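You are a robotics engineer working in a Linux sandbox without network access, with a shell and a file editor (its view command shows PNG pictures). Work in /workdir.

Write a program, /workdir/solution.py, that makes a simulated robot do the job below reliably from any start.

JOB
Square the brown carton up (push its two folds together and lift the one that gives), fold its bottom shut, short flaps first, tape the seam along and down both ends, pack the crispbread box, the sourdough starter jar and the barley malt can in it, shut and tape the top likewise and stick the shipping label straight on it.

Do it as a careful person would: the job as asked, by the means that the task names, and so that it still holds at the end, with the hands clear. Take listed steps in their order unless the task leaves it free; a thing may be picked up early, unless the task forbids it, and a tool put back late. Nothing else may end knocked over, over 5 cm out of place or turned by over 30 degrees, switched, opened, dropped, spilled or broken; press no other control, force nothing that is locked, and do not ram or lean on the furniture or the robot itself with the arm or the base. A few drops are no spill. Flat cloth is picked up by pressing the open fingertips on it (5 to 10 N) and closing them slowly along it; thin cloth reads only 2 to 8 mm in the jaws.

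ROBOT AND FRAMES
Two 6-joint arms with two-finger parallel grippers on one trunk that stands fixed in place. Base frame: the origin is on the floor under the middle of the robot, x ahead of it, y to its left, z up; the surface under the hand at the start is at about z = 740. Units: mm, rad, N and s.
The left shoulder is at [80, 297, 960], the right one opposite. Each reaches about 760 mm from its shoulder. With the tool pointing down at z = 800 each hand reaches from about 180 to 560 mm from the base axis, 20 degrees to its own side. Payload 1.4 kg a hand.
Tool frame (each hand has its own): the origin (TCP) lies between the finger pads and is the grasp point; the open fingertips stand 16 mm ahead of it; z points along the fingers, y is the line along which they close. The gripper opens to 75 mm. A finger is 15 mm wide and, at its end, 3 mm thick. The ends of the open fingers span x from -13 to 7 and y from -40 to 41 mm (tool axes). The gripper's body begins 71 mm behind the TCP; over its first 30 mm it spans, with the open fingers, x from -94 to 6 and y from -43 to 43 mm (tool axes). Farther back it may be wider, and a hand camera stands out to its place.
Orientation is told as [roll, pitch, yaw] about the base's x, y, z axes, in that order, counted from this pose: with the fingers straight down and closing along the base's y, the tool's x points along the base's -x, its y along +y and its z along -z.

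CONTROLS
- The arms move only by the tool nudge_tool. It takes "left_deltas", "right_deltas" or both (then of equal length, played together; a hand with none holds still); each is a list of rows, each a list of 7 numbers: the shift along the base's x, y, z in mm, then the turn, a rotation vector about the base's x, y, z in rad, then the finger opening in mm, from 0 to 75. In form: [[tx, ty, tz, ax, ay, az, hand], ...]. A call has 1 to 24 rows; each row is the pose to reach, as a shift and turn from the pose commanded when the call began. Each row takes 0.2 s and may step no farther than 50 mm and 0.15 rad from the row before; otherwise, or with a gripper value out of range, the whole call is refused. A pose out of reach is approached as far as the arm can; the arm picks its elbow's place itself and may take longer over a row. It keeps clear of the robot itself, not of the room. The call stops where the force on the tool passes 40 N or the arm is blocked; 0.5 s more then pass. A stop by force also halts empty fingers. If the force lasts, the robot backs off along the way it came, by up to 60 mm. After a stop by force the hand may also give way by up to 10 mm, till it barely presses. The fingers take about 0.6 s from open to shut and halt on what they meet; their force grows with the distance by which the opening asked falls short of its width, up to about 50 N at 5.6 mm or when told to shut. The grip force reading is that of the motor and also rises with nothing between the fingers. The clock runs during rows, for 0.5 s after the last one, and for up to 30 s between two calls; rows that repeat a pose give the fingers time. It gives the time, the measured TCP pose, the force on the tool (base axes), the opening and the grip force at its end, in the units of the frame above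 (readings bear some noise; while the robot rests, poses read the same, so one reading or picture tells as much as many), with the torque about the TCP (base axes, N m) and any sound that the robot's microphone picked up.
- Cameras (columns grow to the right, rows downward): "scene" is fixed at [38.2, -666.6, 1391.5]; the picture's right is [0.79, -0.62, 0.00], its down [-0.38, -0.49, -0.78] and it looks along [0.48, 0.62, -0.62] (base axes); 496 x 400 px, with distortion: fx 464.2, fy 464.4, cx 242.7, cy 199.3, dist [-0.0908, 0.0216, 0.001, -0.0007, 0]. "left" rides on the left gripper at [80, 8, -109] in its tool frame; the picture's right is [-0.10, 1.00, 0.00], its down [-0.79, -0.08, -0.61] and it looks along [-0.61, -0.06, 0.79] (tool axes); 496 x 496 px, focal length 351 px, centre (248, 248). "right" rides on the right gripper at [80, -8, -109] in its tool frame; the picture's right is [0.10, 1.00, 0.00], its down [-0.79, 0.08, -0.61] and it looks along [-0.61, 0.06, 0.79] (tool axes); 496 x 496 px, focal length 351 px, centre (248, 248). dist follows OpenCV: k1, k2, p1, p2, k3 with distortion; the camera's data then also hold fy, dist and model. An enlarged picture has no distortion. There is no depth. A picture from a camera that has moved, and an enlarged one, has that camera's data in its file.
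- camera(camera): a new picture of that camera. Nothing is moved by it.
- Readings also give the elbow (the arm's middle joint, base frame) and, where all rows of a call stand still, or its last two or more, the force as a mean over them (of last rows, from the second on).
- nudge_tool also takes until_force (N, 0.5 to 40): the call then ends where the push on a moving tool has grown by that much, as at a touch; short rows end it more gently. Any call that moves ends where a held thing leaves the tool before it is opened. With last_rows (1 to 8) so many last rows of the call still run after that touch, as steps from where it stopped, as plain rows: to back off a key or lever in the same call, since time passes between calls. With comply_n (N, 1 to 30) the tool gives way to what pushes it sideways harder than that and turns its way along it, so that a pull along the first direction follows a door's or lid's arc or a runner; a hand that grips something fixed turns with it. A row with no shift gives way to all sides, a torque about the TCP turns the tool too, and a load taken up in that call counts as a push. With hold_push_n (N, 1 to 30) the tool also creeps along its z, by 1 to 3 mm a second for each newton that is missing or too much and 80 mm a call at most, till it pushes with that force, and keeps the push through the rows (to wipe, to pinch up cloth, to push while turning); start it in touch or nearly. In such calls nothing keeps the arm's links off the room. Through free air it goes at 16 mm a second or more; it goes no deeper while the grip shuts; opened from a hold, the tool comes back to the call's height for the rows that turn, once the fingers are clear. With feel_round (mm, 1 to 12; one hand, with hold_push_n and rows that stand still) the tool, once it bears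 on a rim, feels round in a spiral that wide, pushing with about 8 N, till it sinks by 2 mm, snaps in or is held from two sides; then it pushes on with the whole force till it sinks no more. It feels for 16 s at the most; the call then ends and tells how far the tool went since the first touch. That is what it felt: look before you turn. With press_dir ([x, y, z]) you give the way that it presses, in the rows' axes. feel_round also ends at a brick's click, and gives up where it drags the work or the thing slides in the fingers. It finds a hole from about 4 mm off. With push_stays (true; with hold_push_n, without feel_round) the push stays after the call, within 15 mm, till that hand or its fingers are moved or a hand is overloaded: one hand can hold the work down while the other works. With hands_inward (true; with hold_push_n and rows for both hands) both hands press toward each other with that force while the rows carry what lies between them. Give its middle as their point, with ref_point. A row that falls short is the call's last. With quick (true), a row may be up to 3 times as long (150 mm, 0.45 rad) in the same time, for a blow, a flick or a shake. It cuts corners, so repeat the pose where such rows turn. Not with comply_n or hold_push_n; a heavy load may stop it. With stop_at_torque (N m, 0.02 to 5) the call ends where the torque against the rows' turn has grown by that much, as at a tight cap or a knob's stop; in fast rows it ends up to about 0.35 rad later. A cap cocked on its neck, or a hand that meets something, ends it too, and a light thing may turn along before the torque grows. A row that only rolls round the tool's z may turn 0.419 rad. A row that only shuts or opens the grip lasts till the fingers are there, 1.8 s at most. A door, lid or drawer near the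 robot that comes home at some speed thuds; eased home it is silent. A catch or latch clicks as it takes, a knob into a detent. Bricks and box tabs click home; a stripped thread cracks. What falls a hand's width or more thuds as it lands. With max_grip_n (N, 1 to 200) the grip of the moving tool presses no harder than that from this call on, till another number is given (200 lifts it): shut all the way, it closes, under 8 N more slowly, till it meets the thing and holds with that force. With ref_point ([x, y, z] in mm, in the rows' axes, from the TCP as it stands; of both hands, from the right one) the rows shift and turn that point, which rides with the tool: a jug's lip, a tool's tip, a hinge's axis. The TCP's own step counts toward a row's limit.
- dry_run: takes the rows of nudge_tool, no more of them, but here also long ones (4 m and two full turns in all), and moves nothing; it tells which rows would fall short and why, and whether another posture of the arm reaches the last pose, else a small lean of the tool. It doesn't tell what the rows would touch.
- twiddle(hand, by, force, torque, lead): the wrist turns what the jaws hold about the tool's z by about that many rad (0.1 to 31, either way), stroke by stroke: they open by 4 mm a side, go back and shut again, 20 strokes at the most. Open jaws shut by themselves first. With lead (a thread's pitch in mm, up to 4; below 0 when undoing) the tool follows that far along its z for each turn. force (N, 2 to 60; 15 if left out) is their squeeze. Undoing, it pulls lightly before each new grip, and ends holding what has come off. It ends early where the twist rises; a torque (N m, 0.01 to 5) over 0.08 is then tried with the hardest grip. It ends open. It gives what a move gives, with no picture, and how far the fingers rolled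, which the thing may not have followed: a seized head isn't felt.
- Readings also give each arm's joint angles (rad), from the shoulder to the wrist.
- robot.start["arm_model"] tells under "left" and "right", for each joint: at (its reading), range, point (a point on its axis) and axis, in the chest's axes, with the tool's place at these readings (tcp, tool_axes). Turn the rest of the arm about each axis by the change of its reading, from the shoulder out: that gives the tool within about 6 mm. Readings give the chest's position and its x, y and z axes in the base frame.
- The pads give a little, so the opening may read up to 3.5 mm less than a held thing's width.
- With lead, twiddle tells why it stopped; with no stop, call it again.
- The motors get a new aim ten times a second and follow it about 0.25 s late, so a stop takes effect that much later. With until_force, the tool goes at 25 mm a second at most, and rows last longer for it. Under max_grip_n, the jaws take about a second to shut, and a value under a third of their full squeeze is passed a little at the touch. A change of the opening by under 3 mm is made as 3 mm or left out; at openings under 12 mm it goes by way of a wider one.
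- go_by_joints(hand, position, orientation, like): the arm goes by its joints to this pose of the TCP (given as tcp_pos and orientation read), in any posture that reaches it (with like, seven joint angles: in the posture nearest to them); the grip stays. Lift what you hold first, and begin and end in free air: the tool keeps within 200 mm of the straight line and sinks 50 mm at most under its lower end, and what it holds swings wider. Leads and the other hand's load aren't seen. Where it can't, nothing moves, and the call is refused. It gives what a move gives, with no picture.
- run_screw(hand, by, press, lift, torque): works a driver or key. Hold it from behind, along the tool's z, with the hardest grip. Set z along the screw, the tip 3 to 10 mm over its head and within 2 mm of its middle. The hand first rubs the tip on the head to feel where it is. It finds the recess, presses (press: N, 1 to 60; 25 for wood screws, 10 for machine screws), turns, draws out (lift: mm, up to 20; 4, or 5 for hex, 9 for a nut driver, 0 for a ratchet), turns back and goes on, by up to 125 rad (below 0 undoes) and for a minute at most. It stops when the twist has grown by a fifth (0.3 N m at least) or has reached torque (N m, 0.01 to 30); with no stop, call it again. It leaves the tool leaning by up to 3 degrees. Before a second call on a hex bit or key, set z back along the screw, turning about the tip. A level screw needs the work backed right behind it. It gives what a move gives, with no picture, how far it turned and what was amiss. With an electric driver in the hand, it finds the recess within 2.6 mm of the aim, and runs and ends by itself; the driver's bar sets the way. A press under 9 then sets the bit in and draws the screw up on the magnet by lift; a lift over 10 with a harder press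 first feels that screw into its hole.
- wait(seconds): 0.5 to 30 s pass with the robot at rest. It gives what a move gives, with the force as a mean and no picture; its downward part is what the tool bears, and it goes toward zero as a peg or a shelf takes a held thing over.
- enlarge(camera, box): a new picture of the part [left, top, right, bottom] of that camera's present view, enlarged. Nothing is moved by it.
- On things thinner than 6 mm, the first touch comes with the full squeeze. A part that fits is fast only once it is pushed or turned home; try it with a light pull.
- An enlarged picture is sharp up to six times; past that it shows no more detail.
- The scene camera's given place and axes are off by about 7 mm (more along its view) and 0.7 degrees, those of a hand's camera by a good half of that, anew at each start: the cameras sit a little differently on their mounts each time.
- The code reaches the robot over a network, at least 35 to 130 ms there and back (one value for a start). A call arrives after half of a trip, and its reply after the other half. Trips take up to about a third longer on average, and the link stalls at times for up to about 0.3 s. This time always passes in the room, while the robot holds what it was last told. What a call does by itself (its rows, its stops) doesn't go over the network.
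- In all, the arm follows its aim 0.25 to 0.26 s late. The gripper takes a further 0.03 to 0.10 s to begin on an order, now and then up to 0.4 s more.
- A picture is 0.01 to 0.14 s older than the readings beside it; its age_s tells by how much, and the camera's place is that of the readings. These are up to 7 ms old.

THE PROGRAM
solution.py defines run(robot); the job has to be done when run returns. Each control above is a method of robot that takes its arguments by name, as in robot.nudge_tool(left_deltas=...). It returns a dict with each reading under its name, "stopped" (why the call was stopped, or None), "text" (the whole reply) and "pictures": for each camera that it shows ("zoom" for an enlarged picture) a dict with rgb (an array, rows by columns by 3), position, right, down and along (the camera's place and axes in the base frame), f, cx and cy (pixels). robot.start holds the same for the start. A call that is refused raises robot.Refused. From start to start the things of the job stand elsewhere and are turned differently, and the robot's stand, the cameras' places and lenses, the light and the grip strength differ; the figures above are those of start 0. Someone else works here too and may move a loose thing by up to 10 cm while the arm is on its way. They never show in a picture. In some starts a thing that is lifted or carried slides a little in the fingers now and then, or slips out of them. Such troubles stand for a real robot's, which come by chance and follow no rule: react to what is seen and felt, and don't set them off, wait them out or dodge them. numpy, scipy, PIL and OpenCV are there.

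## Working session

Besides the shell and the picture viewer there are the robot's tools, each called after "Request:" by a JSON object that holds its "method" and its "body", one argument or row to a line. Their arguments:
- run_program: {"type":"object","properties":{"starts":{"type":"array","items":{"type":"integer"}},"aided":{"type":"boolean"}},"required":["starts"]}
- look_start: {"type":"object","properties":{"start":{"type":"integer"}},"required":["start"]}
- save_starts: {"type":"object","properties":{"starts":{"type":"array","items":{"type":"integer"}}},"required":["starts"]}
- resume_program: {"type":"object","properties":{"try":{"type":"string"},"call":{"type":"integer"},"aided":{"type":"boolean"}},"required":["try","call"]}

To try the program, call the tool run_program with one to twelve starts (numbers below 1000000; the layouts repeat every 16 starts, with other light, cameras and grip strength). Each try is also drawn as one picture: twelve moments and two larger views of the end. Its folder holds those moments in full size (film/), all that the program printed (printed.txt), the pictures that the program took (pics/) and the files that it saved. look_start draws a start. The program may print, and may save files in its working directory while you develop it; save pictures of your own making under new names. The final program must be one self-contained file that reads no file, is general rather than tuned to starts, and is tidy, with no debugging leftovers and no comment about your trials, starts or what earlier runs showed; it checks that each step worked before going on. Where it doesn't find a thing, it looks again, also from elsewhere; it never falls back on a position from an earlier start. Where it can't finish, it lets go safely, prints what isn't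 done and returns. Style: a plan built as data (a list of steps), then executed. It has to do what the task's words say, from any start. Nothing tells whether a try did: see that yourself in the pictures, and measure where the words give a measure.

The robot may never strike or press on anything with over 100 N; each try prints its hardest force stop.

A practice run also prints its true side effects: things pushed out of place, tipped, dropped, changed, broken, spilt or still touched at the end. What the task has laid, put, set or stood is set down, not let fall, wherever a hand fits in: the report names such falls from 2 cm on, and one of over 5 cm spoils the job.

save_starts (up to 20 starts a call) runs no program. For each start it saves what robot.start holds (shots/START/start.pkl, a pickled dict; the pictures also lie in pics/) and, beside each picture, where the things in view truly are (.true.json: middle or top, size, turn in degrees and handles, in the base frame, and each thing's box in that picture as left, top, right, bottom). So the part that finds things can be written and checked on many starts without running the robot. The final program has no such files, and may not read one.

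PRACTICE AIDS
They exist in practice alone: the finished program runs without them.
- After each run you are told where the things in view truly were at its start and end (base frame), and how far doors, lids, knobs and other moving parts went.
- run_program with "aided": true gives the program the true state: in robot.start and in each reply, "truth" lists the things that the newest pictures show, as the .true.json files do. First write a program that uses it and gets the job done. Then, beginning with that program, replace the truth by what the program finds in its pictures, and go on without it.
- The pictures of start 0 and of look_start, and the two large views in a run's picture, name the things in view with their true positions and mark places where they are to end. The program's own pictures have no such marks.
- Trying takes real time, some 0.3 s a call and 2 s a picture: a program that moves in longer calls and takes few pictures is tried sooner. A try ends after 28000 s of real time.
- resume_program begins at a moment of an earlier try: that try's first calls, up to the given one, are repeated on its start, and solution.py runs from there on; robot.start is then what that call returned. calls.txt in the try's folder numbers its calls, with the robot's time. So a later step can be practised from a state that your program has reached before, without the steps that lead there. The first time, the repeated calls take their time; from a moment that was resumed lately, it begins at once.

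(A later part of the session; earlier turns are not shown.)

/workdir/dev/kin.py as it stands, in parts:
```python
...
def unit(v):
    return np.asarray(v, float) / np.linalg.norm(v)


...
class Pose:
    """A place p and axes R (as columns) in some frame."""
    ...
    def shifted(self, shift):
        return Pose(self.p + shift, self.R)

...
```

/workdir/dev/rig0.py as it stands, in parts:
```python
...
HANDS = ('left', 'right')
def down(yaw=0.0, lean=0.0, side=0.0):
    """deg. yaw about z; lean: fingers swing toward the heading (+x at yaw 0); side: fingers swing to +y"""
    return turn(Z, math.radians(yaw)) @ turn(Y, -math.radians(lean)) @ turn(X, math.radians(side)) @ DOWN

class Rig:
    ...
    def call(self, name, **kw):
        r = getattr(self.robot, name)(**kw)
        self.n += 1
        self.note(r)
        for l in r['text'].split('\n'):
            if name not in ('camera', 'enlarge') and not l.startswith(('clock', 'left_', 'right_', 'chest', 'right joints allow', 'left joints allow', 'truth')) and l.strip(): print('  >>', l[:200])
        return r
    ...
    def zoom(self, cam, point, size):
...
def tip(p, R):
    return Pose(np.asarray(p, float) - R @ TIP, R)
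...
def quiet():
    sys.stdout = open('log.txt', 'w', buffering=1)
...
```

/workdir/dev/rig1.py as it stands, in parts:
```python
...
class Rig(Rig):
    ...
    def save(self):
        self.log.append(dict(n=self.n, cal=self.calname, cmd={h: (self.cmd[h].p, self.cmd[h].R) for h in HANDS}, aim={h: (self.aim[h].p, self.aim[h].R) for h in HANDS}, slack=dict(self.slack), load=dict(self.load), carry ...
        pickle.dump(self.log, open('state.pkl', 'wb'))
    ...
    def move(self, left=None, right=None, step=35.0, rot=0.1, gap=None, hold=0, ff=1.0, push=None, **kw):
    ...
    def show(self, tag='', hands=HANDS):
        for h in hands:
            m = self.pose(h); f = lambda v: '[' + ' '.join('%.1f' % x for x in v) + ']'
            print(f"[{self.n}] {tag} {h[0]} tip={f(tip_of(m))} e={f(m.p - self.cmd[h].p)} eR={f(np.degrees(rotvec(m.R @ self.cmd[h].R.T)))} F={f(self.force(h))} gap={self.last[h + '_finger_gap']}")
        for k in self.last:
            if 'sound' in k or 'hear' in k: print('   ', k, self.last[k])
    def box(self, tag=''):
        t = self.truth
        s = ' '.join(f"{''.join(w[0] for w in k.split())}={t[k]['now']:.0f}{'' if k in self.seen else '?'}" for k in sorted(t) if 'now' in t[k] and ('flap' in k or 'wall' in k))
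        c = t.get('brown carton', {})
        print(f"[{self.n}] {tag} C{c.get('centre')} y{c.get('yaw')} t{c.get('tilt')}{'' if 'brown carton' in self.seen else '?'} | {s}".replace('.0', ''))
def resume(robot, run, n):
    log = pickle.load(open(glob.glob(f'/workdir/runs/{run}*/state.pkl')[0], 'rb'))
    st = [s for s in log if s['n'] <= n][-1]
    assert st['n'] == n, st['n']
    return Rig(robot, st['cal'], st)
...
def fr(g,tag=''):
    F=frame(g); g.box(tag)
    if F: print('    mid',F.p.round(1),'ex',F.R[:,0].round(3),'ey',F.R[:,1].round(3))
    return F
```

Request:
{"method": "resume_program", "body": {
  "try": "022_start4",
  "call": 17,
  "aided": true
}}

```text
start 4: the program ran to its end; ended at 53 s after 14 calls; force stops 0; side effects: none; picture: runs/023_start4/film.png
truly, at the start (base frame, mm): crispbread box middle [374.0, 374.0, 773.0], turned -178.0 degrees; brown carton inside top [400.0, 75.0, 818.0], turned -90.0 degrees; sourdough starter jar middle [333.0, -216.0, 776.0], turned -179.0 degrees; barley malt can middle [304.0, -420.0, 775.0], turned 76.0 degrees; shipping label middle [520.0, 345.0, 815.0], turned -90.0 degrees; brown carton back bottom flap middle [356.0, -75.0, 751.0], turned to 0.0 degrees (shut 90.0, open 0.0); brown carton front bottom flap middle [356.0, 75.0, 742.0], turned to 0.0 degrees (shut 90.0, open 0.0); brown carton back wall middle [445.0, -75.0, 751.0], turned to 178.0 degrees (shut 90.0, open 0.0); brown carton left bottom flap middle [360.0, 110.0, 748.0], turned to 0.0 degrees (shut 90.0, open 0.0); brown carton left wall middle [445.0, 110.0, 748.0], turned to 2.0 degrees (shut 90.0, open 0.0); brown carton back top flap middle [534.0, -75.0, 751.0], turned to 0.0 degrees (shut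 90.0, open 0.0); brown carton left top flap middle [530.0, 110.0, 748.0], turned to 0.0 degrees (shut 90.0, open 0.0); brown carton front top flap middle [534.0, 75.0, 742.0], turned to 0.0 degrees (shut 90.0, open 0.0); label feeder middle [546.0, 345.0, 777.0], turned -90.0 degrees; bakery door lever middle [139.0, 586.0, 1021.0], turned to -0.0 degrees (shut 0.0, open 40.0)
truly, at the end (base frame, mm): crispbread box middle [374.0, 374.0, 773.0], turned -178.0 degrees; brown carton inside top [398.0, 63.0, 818.0], turned -90.0 degrees; sourdough starter jar middle [333.0, -216.0, 776.0], turned -179.0 degrees; barley malt can middle [304.0, -420.0, 775.0], turned 76.0 degrees; shipping label middle [520.0, 345.0, 815.0], turned -90.0 degrees; brown carton back wall middle [443.0, -55.0, 838.0], turned to 142.0 degrees (shut 90.0, open 0.0); brown carton back bottom flap middle [355.0, -55.0, 838.0], turned to 0.0 degrees (shut 90.0, open 0.0); brown carton right wall middle [444.0, -107.0, 788.0], turned to 38.0 degrees (shut 90.0, open 0.0); brown carton back top flap middle [532.0, -54.0, 838.0], turned to 0.0 degrees (shut 90.0, open 0.0); brown carton right bottom flap middle [359.0, -107.0, 788.0], turned to -0.0 degrees (shut 90.0, open 0.0); brown carton left wall middle [443.0, 116.0, 791.0], turned to 38.0 degrees (shut 90.0, open 0.0); brown carton right top flap middle [529.0, -106.0, 788.0], turned to -0.0 degrees (shut 90.0, open 0.0); brown carton left bottom flap middle [358.0, 115.0, 791.0], turned to 0.0 degrees (shut 90.0, open 0.0); brown carton left top flap middle [528.0, 116.0, 791.0], turned to 0.0 degrees (shut 90.0, open 0.0); label feeder middle [546.0, 345.0, 777.0], turned -90.0 degrees; brown carton front bottom flap middle [354.0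, 63.0, 742.0], turned to 0.1 degrees (shut 90.0, open 0.0)
truly, parts that move: brown carton back bottom flap turns from 90 (shut) to 0 (open) degrees: 0 at the start, 0 to 0 on the way, 0 at the end; brown carton front bottom flap turns from 90 (shut) to 0 (open) degrees: 0 at the start, 0 to 0.1 on the way, 0.1 at the end; brown carton back wall turns from 90 (shut) to 0 (open) degrees: 178 at the start, 54.8 to 178 on the way, 142 at the end; brown carton left bottom flap turns from 90 (shut) to 0 (open) degrees: 0 at the start, 0 to 0 on the way, 0 at the end; brown carton left wall turns from 90 (shut) to 0 (open) degrees: 2 at the start, 2 to 125.2 on the way, 38 at the end; brown carton back top flap turns from 90 (shut) to 0 (open) degrees: 0 at the start, 0 to 0 on the way, 0 at the end; brown carton left top flap turns from 90 (shut) to 0 (open) degrees: 0 at the start, 0 to 0 on the way, 0 at the end; brown carton front top flap turns from 90 (shut) to 0 (open) degrees: 0 at the start, 0 to 0 on the way, 0 at the end
```

```bash
cd /workdir; dev/l; dev/mont.py last c=3
```

```text
/workdir/runs/023_start4
[18]  CNone yNone tNone? | bbf=0 btf=0 bw=55 fbf=0 ftf=0 lbf=0 ltf=0 lw=125 rbf=-0? rw=118?
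[19]  CNone yNone tNone? | bbf=0 btf=0 bw=111 fbf=0 ftf=0 lbf=0 ltf=0 lw=69 rbf=-0? rw=118?
    mid [443.   36.1 813.3] ex [ 0. -1.  0.] ey [ 1. -0. -0.]
[20]  CNone yNone tNone? | bbf=0 btf=0 bw=112 fbf=0 ftf=0 lbf=0 ltf=0 lw=68 rbf=-0? rw=118?
    mid [443.   35.9 813.6] ex [ 0. -1.  0.] ey [ 1. -0. -0.]
[21]  l tip=[402.4 206.1 815.0] e=[-7.4 1.5 -3.6] eR=[-0.2 2.1 0.9] F=[0.6 1.8 1.5] gap=0.0
[21]  r tip=[406.5 -54.6 816.4] e=[-3.5 -2.0 -2.5] eR=[-0.0 0.7 -0.4] F=[0.9 -0.3 3.1] gap=0.0
[21]  CNone yNone tNone? | bbf=0 btf=0 bw=156 fbf=0 ftf=0 lbf=0 ltf=0 lw=24 rbf=-0? rw=118?
    mid [443.   -4.8 775.1] ex [ 0. -1.  0.] ey [ 1. -0. -0.]
[22]  l tip=[403.2 175.8 821.9] e=[-6.4 -13.1 2.7] eR=[-2.4 0.9 -1.4] F=[-1.2 1.1 2.9] gap=0.0
[22]  r tip=[408.2 -21.3 831.6] e=[-1.6 15.4 11.9] eR=[3.1 -0.7 1.8] F=[-3.0 -2.8 2.2] gap=0.0
[22]  CNone yNone tNone? | bbf=0 btf=0 bw=149 fbf=0 ftf=0 lbf=0 ltf=0 lw=31 rbf=-0? rw=118?
    mid [443.   -0.6 781.8] ex [ 0. -1.  0.] ey [ 1. -0. -0.]
[24]  l tip=[404.2 170.7 856.8] e=[-5.4 -17.7 6.2] eR=[-4.4 0.6 -2.2] F=[-0.5 0.1 -3.9] gap=0.0
[24]  r tip=[407.8 -14.9 862.3] e=[-1.9 21.4 11.4] eR=[4.2 -1.2 2.9] F=[-0.6 0.4 -3.1] gap=0.0
[24]  CNone yNone tNone? | bbf=0 btf=0 bw=142 fbf=0 ftf=0 lbf=0 ltf=0 lw=38 rbf=-0 rtf=-0 rw=38
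    mid [443.    4.1 790.1] ex [ 0. -1.  0.] ey [ 1. -0. -0.]
[25]  l tip=[414.7 171.1 900.6] e=[-0.3 -17.4 9.7] eR=[-4.9 -0.6 -0.7] F=[-5.5 -0.8 -1.1] gap=0.0
[25]  r tip=[415.4 -16.9 903.7] e=[0.3 19.6 12.8] eR=[4.3 -2.0 1.7] F=[-5.6 -2.1 -1.2] gap=0.0
[25]  CNone yNone tNone? | bbf=0 btf=0 bw=142 fbf=0 ftf=0 lbf=0 ltf=0 lw=38 rbf=-0 rtf=-0 rw=38
    mid [443.    4.1 790.1] ex [ 0. -1.  0.] ey [ 1. -0. -0.]
[26]  l tip=[428.0 171.3 934.3] e=[2.7 -17.2 8.5] eR=[-4.4 -1.3 -0.1] F=[-7.9 -0.8 -1.9] gap=0.0
[26]  r tip=[426.0 -17.2 936.0] e=[0.8 19.4 10.2] eR=[4.1 -2.4 1.6] F=[-7.3 -0.9 -1.3] gap=0.0
[26]  CNone yNone tNone? | bbf=0 btf=0 bw=142 fbf=0 ftf=0 lbf=0 ltf=0 lw=38 rbf=-0 rtf=-0 rw=38
    mid [443.    4.1 790.1] ex [ 0. -1.  0.] ey [ 1. -0. -0.]
  !! out of reach left -0.23 q [0.01 0.98 0.77 1.77 0.96 0.01]
  !! out of reach right -0.158 q [0.33 1.07 0.59 1.62 0.87 0.4 ]
[27]  l tip=[477.1 170.0 917.7] e=[44.0 -18.4 -13.0] eR=[-4.6 -13.6 -0.2] F=[-6.5 -0.8 -1.3] gap=0.0
[27]  r tip=[456.7 -6.8 931.1] e=[24.7 29.3 0.2] eR=[6.5 -9.4 1.2] F=[-7.5 -1.7 -2.2] gap=0.0
[27]  CNone yNone tNone? | bbf=0 btf=0 bw=142 fbf=0? ftf=0 lbf=0 ltf=0 lw=38 rbf=-0 rtf=-0 rw=38
    mid [443.    4.1 790.1] ex [ 0. -1.  0.] ey [ 1. -0. -0.]
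  !! out of reach left -0.21 q [0.01 0.98 0.9  1.64 0.96 0.01]
  !! out of reach right -0.078 q [0.33 1.04 0.76 1.47 0.87 0.4 ]
[29]  l tip=[447.2 171.1 892.2] e=[16.0 -17.4 -6.4] eR=[-4.5 -4.9 0.2] F=[1.3 -0.1 0.7] gap=0.0
[29]  r tip=[428.4 -17.7 904.9] e=[-1.7 18.9 6.2] eR=[4.1 -1.5 1.1] F=[7.3 2.2 0.5] gap=0.0
[29]  CNone yNone tNone? | bbf=0 btf=0 bw=142 fbf=0 ftf=0 lbf=0 ltf=0 lw=38 rbf=-0 rtf=-0 rw=38
    mid [443.    4.1 790.1] ex [ 0. -1.  0.] ey [ 1. -0. -0.]
  !! out of reach left -0.019 q [-0.04  0.86  1.07  1.51  0.97 -0.05]
[30]  CNone yNone tNone? | bbf=0 btf=0 bw=142 fbf=0 ftf=0? lbf=0 ltf=0 lw=38 rbf=-0 rtf=-0 rw=38
    mid [443.    4.1 790.1] ex [-0. -1.  0.] ey [ 1. -0. -0.]
34.73819613456726
/workdir/runs/023_start4 3 (1488, 394)
```

View /workdir/tmp/a.png

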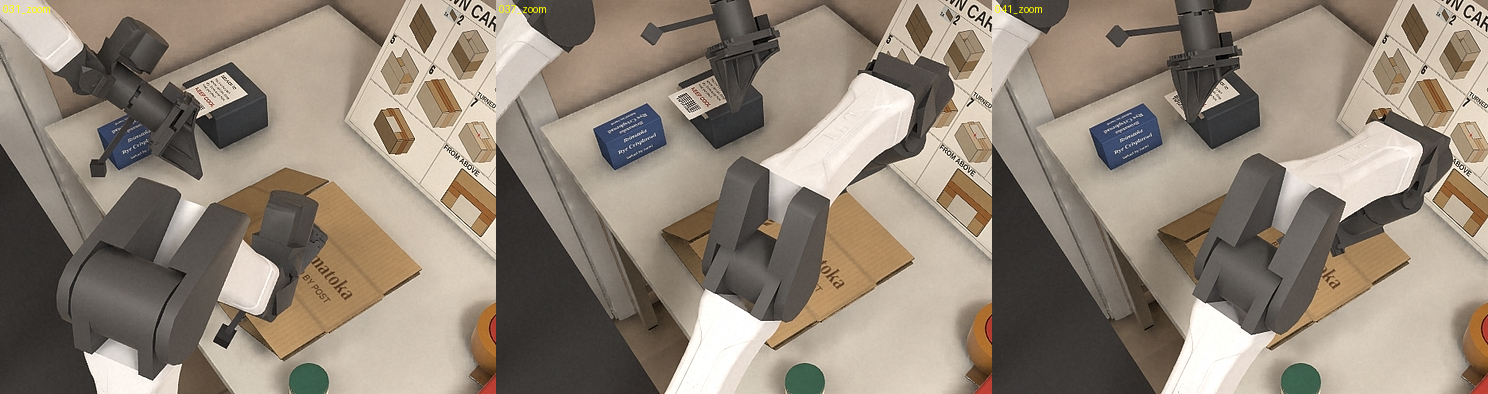

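```bash
cd /workdir; rm -f tmp/a.png; cat > solution.py <<'E'
import sys; sys.path.insert(0,'/workdir/dev')
from rig1 import *
def run(robot):
    quiet(); g=resume(robot,'023',18); t0=time.time()
    P=g.cmd['right']
    for dz in (15,30,45,60):
        g.move(right=P.shifted(vec(0,-dz*0.6,dz)),push={'right':vec(0,0,0)},step=4); g.show(dz,['right']); fr(g)
    g.move(right=P.shifted(vec(0,-70,110)),step=20); fr(g)
    for i in range(3): g.call('wait',seconds=5); g.save(); g.box()
    print(time.time()-t0)
E
dev/mock
```

```text
mock ok, sim s 8
```

Request:
{"method": "resume_program", "body": {
  "try": "023_start4",
  "call": 18,
  "aided": true
}}

```text
start 4: the program ran to its end; ended at 58 s after 8 calls; force stops 0; side effects: none; picture: runs/024_start4/film.png
truly, at the start (base frame, mm): crispbread box middle [374.0, 374.0, 773.0], turned -178.0 degrees; brown carton inside top [400.0, 75.0, 818.0], turned -90.0 degrees; sourdough starter jar middle [333.0, -216.0, 776.0], turned -179.0 degrees; barley malt can middle [304.0, -420.0, 775.0], turned 76.0 degrees; shipping label middle [520.0, 345.0, 815.0], turned -90.0 degrees; brown carton back bottom flap middle [356.0, -75.0, 751.0], turned to 0.0 degrees (shut 90.0, open 0.0); brown carton front bottom flap middle [356.0, 75.0, 742.0], turned to 0.0 degrees (shut 90.0, open 0.0); brown carton back wall middle [445.0, -75.0, 751.0], turned to 178.0 degrees (shut 90.0, open 0.0); brown carton left bottom flap middle [360.0, 110.0, 748.0], turned to 0.0 degrees (shut 90.0, open 0.0); brown carton left wall middle [445.0, 110.0, 748.0], turned to 2.0 degrees (shut 90.0, open 0.0); brown carton back top flap middle [534.0, -75.0, 751.0], turned to 0.0 degrees (shut 90.0, open 0.0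); brown carton left top flap middle [530.0, 110.0, 748.0], turned to 0.0 degrees (shut 90.0, open 0.0); brown carton front top flap middle [534.0, 75.0, 742.0], turned to 0.0 degrees (shut 90.0, open 0.0); label feeder middle [546.0, 345.0, 777.0], turned -90.0 degrees; bakery door lever middle [139.0, 586.0, 1021.0], turned to -0.0 degrees (shut 0.0, open 40.0)
truly, at the end (base frame, mm): brown carton middle [444.0, 78.0, 742.0], turned -90.0 degrees; crispbread box middle [374.0, 374.0, 773.0], turned -178.0 degrees; sourdough starter jar middle [333.0, -216.0, 776.0], turned -179.0 degrees; barley malt can middle [304.0, -420.0, 775.0], turned 76.0 degrees; shipping label middle [520.0, 345.0, 815.0], turned -90.0 degrees; brown carton back wall middle [444.0, 23.0, 885.0], turned to 111.6 degrees (shut 90.0, open 0.0); brown carton back bottom flap middle [355.0, 24.0, 885.0], turned to 0.0 degrees (shut 90.0, open 0.0); brown carton back top flap middle [533.0, 23.0, 885.0], turned to 0.0 degrees (shut 90.0, open 0.0); brown carton left wall middle [444.0, 163.0, 814.0], turned to 68.4 degrees (shut 90.0, open 0.0); brown carton left bottom flap middle [359.0, 163.0, 814.0], turned to 0.0 degrees (shut 90.0, open 0.0); brown carton right wall middle [444.0, -61.0, 813.0], turned to 68.4 degrees (shut 90.0, open 0.0); brown carton left top flap middle [529.0, 162.0, 814.0], turned to 0.0 degrees (shut 90.0, open 0.0); brown carton right bottom flap middle [359.0, -61.0, 813.0], turned to -0.0 degrees (shut 90.0, open 0.0); brown carton right top flap middle [529.0, -61.0, 813.0], turned to -0.0 degrees (shut 90.0, open 0.0); label feeder middle [546.0, 345.0, 777.0], turned -90.0 degrees; brown carton front bottom flap middle [355.0, 79.0, 742.0], turned to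 0.0 degrees (shut 90.0, open 0.0)
truly, parts that move: brown carton back bottom flap turns from 90 (shut) to 0 (open) degrees: 0 at the start, 0 to 0 on the way, 0 at the end; brown carton front bottom flap turns from 90 (shut) to 0 (open) degrees: 0 at the start, 0 to 0 on the way, 0 at the end; brown carton back wall turns from 90 (shut) to 0 (open) degrees: 178 at the start, 54.8 to 178 on the way, 111.6 at the end; brown carton left bottom flap turns from 90 (shut) to 0 (open) degrees: 0 at the start, 0 to 0 on the way, 0 at the end; brown carton left wall turns from 90 (shut) to 0 (open) degrees: 2 at the start, 2 to 125.2 on the way, 68.4 at the end; brown carton back top flap turns from 90 (shut) to 0 (open) degrees: 0 at the start, 0 to 0 on the way, 0 at the end; brown carton left top flap turns from 90 (shut) to 0 (open) degrees: 0 at the start, 0 to 0 on the way, 0 at the end; brown carton front top flap turns from 90 (shut) to 0 (open) degrees: 0 at the start, 0 to 0 on the way, 0 at the end
```

```bash
cd /workdir; dev/l
```

```text
/workdir/runs/024_start4
[19] 15 r tip=[455.3 57.9 885.7] e=[3.7 12.9 10.2] eR=[3.2 -1.3 1.0] F=[-0.2 2.2 0.2] gap=39.9
[19]  C[444, 74, 742] y-90 t0 | bbf=0 btf=0 bw=60 fbf=0 ftf=0 lbf=0 ltf=0 lw=120 rbf=-0 rtf=-0 rw=120
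    mid [444.  112.  808.6] ex [ 0. -1.  0.] ey [ 1. -0. -0.]
[20] 30 r tip=[452.5 42.4 893.6] e=[1.2 6.7 3.3] eR=[2.0 -0.2 0.9] F=[1.0 1.6 -0.9] gap=39.9
[20]  C[444, 74, 742] y-90 t0 | bbf=0 btf=0 bw=66 fbf=0 ftf=0 lbf=0 ltf=0 lw=114 rbf=-0 rtf=-0 rw=114
    mid [444.  104.  812.5] ex [ 0. -1.  0.] ey [ 1. -0. -0.]
[21] 45 r tip=[446.0 29.4 898.1] e=[-4.9 3.0 -6.8] eR=[0.5 1.6 0.9] F=[0.1 -0.1 -2.5] gap=39.9
[21]  C[444, 74, 742] y-90 t0 | bbf=0 btf=0 bw=72 fbf=0 ftf=0 lbf=0 ltf=0 lw=108 rbf=-0 rtf=-0 rw=108
    mid [444.   96.9 814.9] ex [ 0. -1.  0.] ey [ 1. -0. -0.]
[22] 60 r tip=[444.2 19.1 911.1] e=[-6.7 1.8 -8.7] eR=[-0.0 1.7 1.0] F=[-0.1 -0.1 -3.0] gap=39.9
[22]  C[444, 78, 742] y-90 t0 | bbf=0 btf=0 bw=109 fbf=0 ftf=0? lbf=0 ltf=0 lw=71 rbf=-0 rtf=-0 rw=71
    mid [444.   54.3 814.3] ex [-0. -1.  0.] ey [ 1. -0. -0.]
[23]  C[444, 78, 742] y-90 t0 | bbf=0 btf=0 bw=112 fbf=0 ftf=0? lbf=0 ltf=0 lw=68 rbf=-0 rtf=-0 rw=68
    mid [444.   50.6 813.5] ex [-0. -1.  0.] ey [ 1. -0. -0.]
[24]  C[444, 78, 742] y-90 t0 | bbf=0 btf=0 bw=112 fbf=0 ftf=0? lbf=0 ltf=0 lw=68 rbf=-0 rtf=-0 rw=68
[25]  C[444, 78, 742] y-90 t0 | bbf=0 btf=0 bw=112 fbf=0 ftf=0? lbf=0 ltf=0 lw=68 rbf=-0 rtf=-0 rw=68
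[26]  C[444, 78, 742] y-90 t0 | bbf=0 btf=0 bw=112 fbf=0 ftf=0? lbf=0 ltf=0 lw=68 rbf=-0 rtf=-0 rw=68
31.369441986083984
```

```bash
cd /workdir; rm -f tmp/a.png; cat > solution.py <<'E'
import sys; sys.path.insert(0,'/workdir/dev')
from rig1 import *
def run(robot):
    quiet(); g=resume(robot,'024',23); t0=time.time()
    RL=down(0,20,-25); RR=down(0,8,30); G=40; be=math.radians(60); UP=vec(-3,G/2,16)
    g.move(left=tip((440,215,790),RL),right=g.cmd['right'].shifted(vec(0,-130,0))); g.move(left=tip((440,205,750),RL),step=10); g.move(left=tip((440,110,750),RL),step=8); fr(g)
    yA=g.truth['brown carton']['centre'][1]+110 if 'brown carton' in g.seen else 108; yB=yA-220; print(yA)
    def hook(th,dz=0,dy=0):
        t=math.radians(th); b=(G*math.cos(be)-3.5*(1+math.cos(t)))/math.sin(min(t,2))
        a=max(20,min(G/math.sin(be)-3,G*math.sin(be)+b*math.cos(t)-3.5*math.sin(t)))
        return Pose(vec(446,yB-150*math.cos(t)+a+dy,743.5+150*math.sin(t)+3.5+dz)-RR@UP,RR)
    g.move(right=hook(68,40,-20)); g.move(right=[hook(68,4),hook(80),hook(90)],step=6,push={'right':vec(0,2,-3)}); fr(g)
    g.move(left=tip((420,260,900),RL))
    for top in (140,155,168):
        g.move(right=[hook(t) for t in range(100,top,10)]+[hook(top)],step=7,push={'right':vec(0,1,-4)}); g.show(top,['right']); fr(g)
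        g.move(right=[hook(t,5) for t in range(top,95,-10)]+[hook(95,20)],step=9,push={'right':vec(0,0,0)}); g.box()
        g.move(right=[hook(85,30),hook(75,45)],step=7); fr(g,'free')
        if 'brown carton' in g.seen: yB=g.truth['brown carton']['centre'][1]-110
        a=g.truth['left wall']['now']
        if top<168: g.move(right=[hook(a,30,-10),hook(a,2),hook(max(a,90))],step=7,push={'right':vec(0,1,-3)})
    g.zoom('scene',(445,0,800),600)
    print(time.time()-t0)
E
dev/mock
```

```text
mock ok, sim s 60
```

Request:
{"method": "resume_program", "body": {
  "try": "024_start4",
  "call": 23,
  "aided": true
}}

```text
start 4: the program ran to its end; ended at 104 s after 21 calls; force stops 0; side effects: none; picture: runs/025_start4/film.png
truly, at the start (base frame, mm): crispbread box middle [374.0, 374.0, 773.0], turned -178.0 degrees; brown carton inside top [400.0, 75.0, 818.0], turned -90.0 degrees; sourdough starter jar middle [333.0, -216.0, 776.0], turned -179.0 degrees; barley malt can middle [304.0, -420.0, 775.0], turned 76.0 degrees; shipping label middle [520.0, 345.0, 815.0], turned -90.0 degrees; brown carton back bottom flap middle [356.0, -75.0, 751.0], turned to 0.0 degrees (shut 90.0, open 0.0); brown carton front bottom flap middle [356.0, 75.0, 742.0], turned to 0.0 degrees (shut 90.0, open 0.0); brown carton back wall middle [445.0, -75.0, 751.0], turned to 178.0 degrees (shut 90.0, open 0.0); brown carton left bottom flap middle [360.0, 110.0, 748.0], turned to 0.0 degrees (shut 90.0, open 0.0); brown carton left wall middle [445.0, 110.0, 748.0], turned to 2.0 degrees (shut 90.0, open 0.0); brown carton back top flap middle [534.0, -75.0, 751.0], turned to 0.0 degrees (shut 90.0, open 0.0); brown carton left top flap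 middle [530.0, 110.0, 748.0], turned to 0.0 degrees (shut 90.0, open 0.0); brown carton front top flap middle [534.0, 75.0, 742.0], turned to 0.0 degrees (shut 90.0, open 0.0); label feeder middle [546.0, 345.0, 777.0], turned -90.0 degrees; bakery door lever middle [139.0, 586.0, 1021.0], turned to -0.0 degrees (shut 0.0, open 40.0)
truly, at the end (base frame, mm): brown carton middle [437.0, 81.0, 742.0], turned -95.0 degrees; crispbread box middle [374.0, 374.0, 773.0], turned -178.0 degrees; sourdough starter jar middle [333.0, -216.0, 776.0], turned -179.0 degrees; barley malt can middle [304.0, -420.0, 775.0], turned 76.0 degrees; shipping label middle [520.0, 345.0, 815.0], turned -90.0 degrees; brown carton right wall middle [428.0, -28.0, 819.0], turned to 92.0 degrees (shut 90.0, open 0.0); brown carton left wall middle [447.0, 195.0, 819.0], turned to 92.0 degrees (shut 90.0, open 0.0); brown carton left bottom flap middle [363.0, 202.0, 819.0], turned to 0.0 degrees (shut 90.0, open 0.0); brown carton right top flap middle [513.0, -35.0, 819.0], turned to -0.0 degrees (shut 90.0, open 0.0); brown carton right bottom flap middle [343.0, -21.0, 819.0], turned to -0.0 degrees (shut 90.0, open 0.0); brown carton back wall middle [438.0, 86.0, 895.0], turned to 88.0 degrees (shut 90.0, open 0.0); brown carton left top flap middle [532.0, 188.0, 819.0], turned to 0.0 degrees (shut 90.0, open 0.0); brown carton back top flap middle [526.0, 79.0, 895.0], turned to 0.0 degrees (shut 90.0, open 0.0); brown carton back bottom flap middle [349.0, 94.0, 895.0], turned to 0.0 degrees (shut 90.0, open 0.0); label feeder middle [546.0, 345.0, 777.0], turned -90.0 degrees; brown carton front top flap middle [526.0, 73.0, 742.0], turned to 0.1 degrees (shut 90.0, open 0.0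)
truly, parts that move: brown carton back bottom flap turns from 90 (shut) to 0 (open) degrees: 0 at the start, 0 to 0 on the way, 0 at the end; brown carton front bottom flap turns from 90 (shut) to 0 (open) degrees: 0 at the start, 0 to 0.3 on the way, 0.2 at the end; brown carton back wall turns from 90 (shut) to 0 (open) degrees: 178 at the start, 45 to 178 on the way, 88 at the end; brown carton left bottom flap turns from 90 (shut) to 0 (open) degrees: 0 at the start, 0 to 0 on the way, 0 at the end; brown carton left wall turns from 90 (shut) to 0 (open) degrees: 2 at the start, 2 to 135 on the way, 92 at the end; brown carton back top flap turns from 90 (shut) to 0 (open) degrees: 0 at the start, 0 to 0 on the way, 0 at the end; brown carton left top flap turns from 90 (shut) to 0 (open) degrees: 0 at the start, 0 to 0 on the way, 0 at the end; brown carton front top flap turns from 90 (shut) to 0 (open) degrees: 0 at the start, 0 to 0.1 on the way, 0.1 at the end
```

```bash
cd /workdir; dev/l | cut -c1-150
```

```text
/workdir/runs/025_start4
[26]  C[449, 6, 742] y-90 t0 | bbf=0 btf=0 bw=127 fbf=0 ftf=0 lbf=0 ltf=0 lw=53 rbf=-0 rtf=-0? rw=53
    mid [449.5 -38.8 803.4] ex [-0.01 -1.    0.  ] ey [ 1.   -0.01 -0.  ]
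116.0
[28]  C[450, 5, 742] y-90 t0 | bbf=0 btf=0 bw=127 fbf=0 ftf=0? lbf=0 ltf=0 lw=53 rbf=-0 rtf=-0 rw=53
    mid [449.5 -39.8 803.4] ex [-0.01 -1.    0.  ] ey [ 1.   -0.01 -0.  ]
[30] 140 r tip=[441.9 5.2 821.3] e=[-5.2 -7.9 -11.9] eR=[-2.1 1.2 -0.3] F=[-6.2 -4.3 0.8] gap=39.9
[30]  C[455, 81, 742] y-93 t0 | bbf=0 btf=0 bw=155 fbf=0 ftf=0 lbf=0 ltf=0 lw=25 rbf=-0 rtf=-0 rw=25
    mid [451.1  12.8 775.4] ex [-0.06 -1.    0.  ] ey [ 1.   -0.06 -0.  ]
[31]  C[454, 80, 742] y-94 t0 | bbf=0 btf=0 bw=142 fbf=0 ftf=0? lbf=0 ltf=0 lw=38 rbf=-0 rtf=-0 rw=38
[32] free C[454, 80, 742] y-94 t0 | bbf=0 btf=0 bw=142 fbf=0 ftf=0? lbf=0 ltf=0 lw=38 rbf=-0 rtf=-0 rw=38
    mid [449.5  21.  790.1] ex [-0.06 -1.    0.  ] ey [ 1.   -0.06 -0.  ]
[36] 155 r tip=[455.0 105.6 841.5] e=[7.4 -3.6 40.6] eR=[2.6 -0.8 -0.7] F=[-9.9 -14.5 16.1] gap=40.2
[36]  C[456, 111, 744] y-98 t1 | bbf=0 btf=0 bw=45 fbf=0 ftf=0 lbf=0 ltf=0 lw=135 rbf=-0 rtf=-0 rw=135
    mid [463.7 161.6 800.2] ex [-0.14 -0.99 -0.02] ey [ 0.99 -0.14 -0.  ]
[37]  C[444, 80, 742] y-96 t0 | bbf=0 btf=0 bw=86 fbf=0 ftf=0? lbf=0 ltf=0 lw=94 rbf=-0 rtf=-0 rw=94
[38] free C[444, 80, 742] y-96 t0 | bbf=0 btf=0 bw=94 fbf=0? ftf=0 lbf=0 ltf=0 lw=86 rbf=-0 rtf=-0 rw=86
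    mid [443.5  74.9 818.4] ex [-0.1  -0.99  0.  ] ey [ 0.99 -0.1  -0.  ]
[41] 168 r tip=[453.1 101.5 835.7] e=[5.7 -17.8 67.4] eR=[0.2 0.5 -1.1] F=[-10.9 -19.9 26.8] gap=40.2
[41]  C[448, 103, 742] y-97 t0 | bbf=0 btf=0 bw=45 fbf=0 ftf=0 lbf=0 ltf=0 lw=135 rbf=-0 rtf=-0 rw=135
    mid [454.6 156.4 796.2] ex [-0.12 -0.99  0.  ] ey [ 0.99 -0.12 -0.  ]
[42]  C[437, 81, 742] y-95 t0 | bbf=0 btf=0 bw=86 fbf=0? ftf=0 lbf=0 ltf=0 lw=94 rbf=-0 rtf=-0 rw=94
[43] free C[437, 81, 742] y-95 t0 | bbf=0 btf=0 bw=88 fbf=0? ftf=0 lbf=0 ltf=0 lw=92 rbf=-0 rtf=-0 rw=92
    mid [437.8  83.4 818.3] ex [-0.09 -1.    0.  ] ey [ 1.   -0.09 -0.  ]
120.36241722106934
```

```bash
cd /workdir; rm -f tmp/a.png
cat > solution.py <<'E'
import sys; sys.path.insert(0,'/workdir/dev')
from rig1 import *
def run(robot):
    quiet(); g=resume(robot,'025',43); t0=time.time()
    a=vec(0.09,1,0); a=unit(a); c=vec(437.8,83.4,818.3)-35*np.cross(a,Z)
    def both(p,pitch,out,a=a,side=35): 
        yaw=math.degrees(math.atan2(-a[0],a[1])); return {h:tip(p+a*SIDE[h]*(113.5+out),down(yaw,pitch,-SIDE[h]*side)) for h in HANDS}
    g.move(**both(c+Z*130,40,25),gap={'right':0})
    g.move(**both(c+Z*3,40,20),step=20); g.show(); fr(g)
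    g.move(**both(c,40,0),push={'left':-5*a,'right':5*a},step=4,hold=2); g.show(); fr(g); g.zoom('scene',(445,70,830),600)
    for k,(x,y,z,p) in enumerate(((400,70,850,30),(400,40,890,15),(400,10,920,0),(400,0,925,-8))):
        g.move(**both(vec(x,y,z),p,0,Y),step=8,push={'left':-5*Y,'right':5*Y}); g.show(); fr(g)
    g.zoom('scene',(445,0,830),600)
    g.move(**both(vec(400,0,895),-8,0,Y),step=5); g.show(); fr(g)
    g.move(**both(vec(400,0,900),-8,25,Y),push={'left':vec(0,0,0),'right':vec(0,0,0)},step=5); fr(g); g.zoom('scene',(445,0,830),600)
    print(time.time()-t0)
E
dev/mock
```

```text
mock ok, sim s 16
```

```bash
cd /workdir; ls; cat solution.py
```

```text
dev
pics
runs
shots
solution.py
start0
tmp
import sys; sys.path.insert(0,'/workdir/dev')
from rig1 import *
def run(robot):
    quiet(); g=resume(robot,'025',43); t0=time.time()
    a=vec(0.09,1,0); a=unit(a); c=vec(437.8,83.4,818.3)-35*np.cross(a,Z)
    def both(p,pitch,out,a=a,side=35): 
        yaw=math.degrees(math.atan2(-a[0],a[1])); return {h:tip(p+a*SIDE[h]*(113.5+out),down(yaw,pitch,-SIDE[h]*side)) for h in HANDS}
    g.move(**both(c+Z*130,40,25),gap={'right':0})
    g.move(**both(c+Z*3,40,20),step=20); g.show(); fr(g)
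    g.move(**both(c,40,0),push={'left':-5*a,'right':5*a},step=4,hold=2); g.show(); fr(g); g.zoom('scene',(445,70,830),600)
    for k,(x,y,z,p) in enumerate(((400,70,850,30),(400,40,890,15),(400,10,920,0),(400,0,925,-8))):
        g.move(**both(vec(x,y,z),p,0,Y),step=8,push={'left':-5*Y,'right':5*Y}); g.show(); fr(g)
    g.zoom('scene',(445,0,830),600)
    g.move(**both(vec(400,0,895),-8,0,Y),step=5); g.show(); fr(g)
    g.move(**both(vec(400,0,900),-8,25,Y),push={'left':vec(0,0,0),'right':vec(0,0,0)},step=5); fr(g); g.zoom('scene',(445,0,830),600)
    print(time.time()-t0)
```

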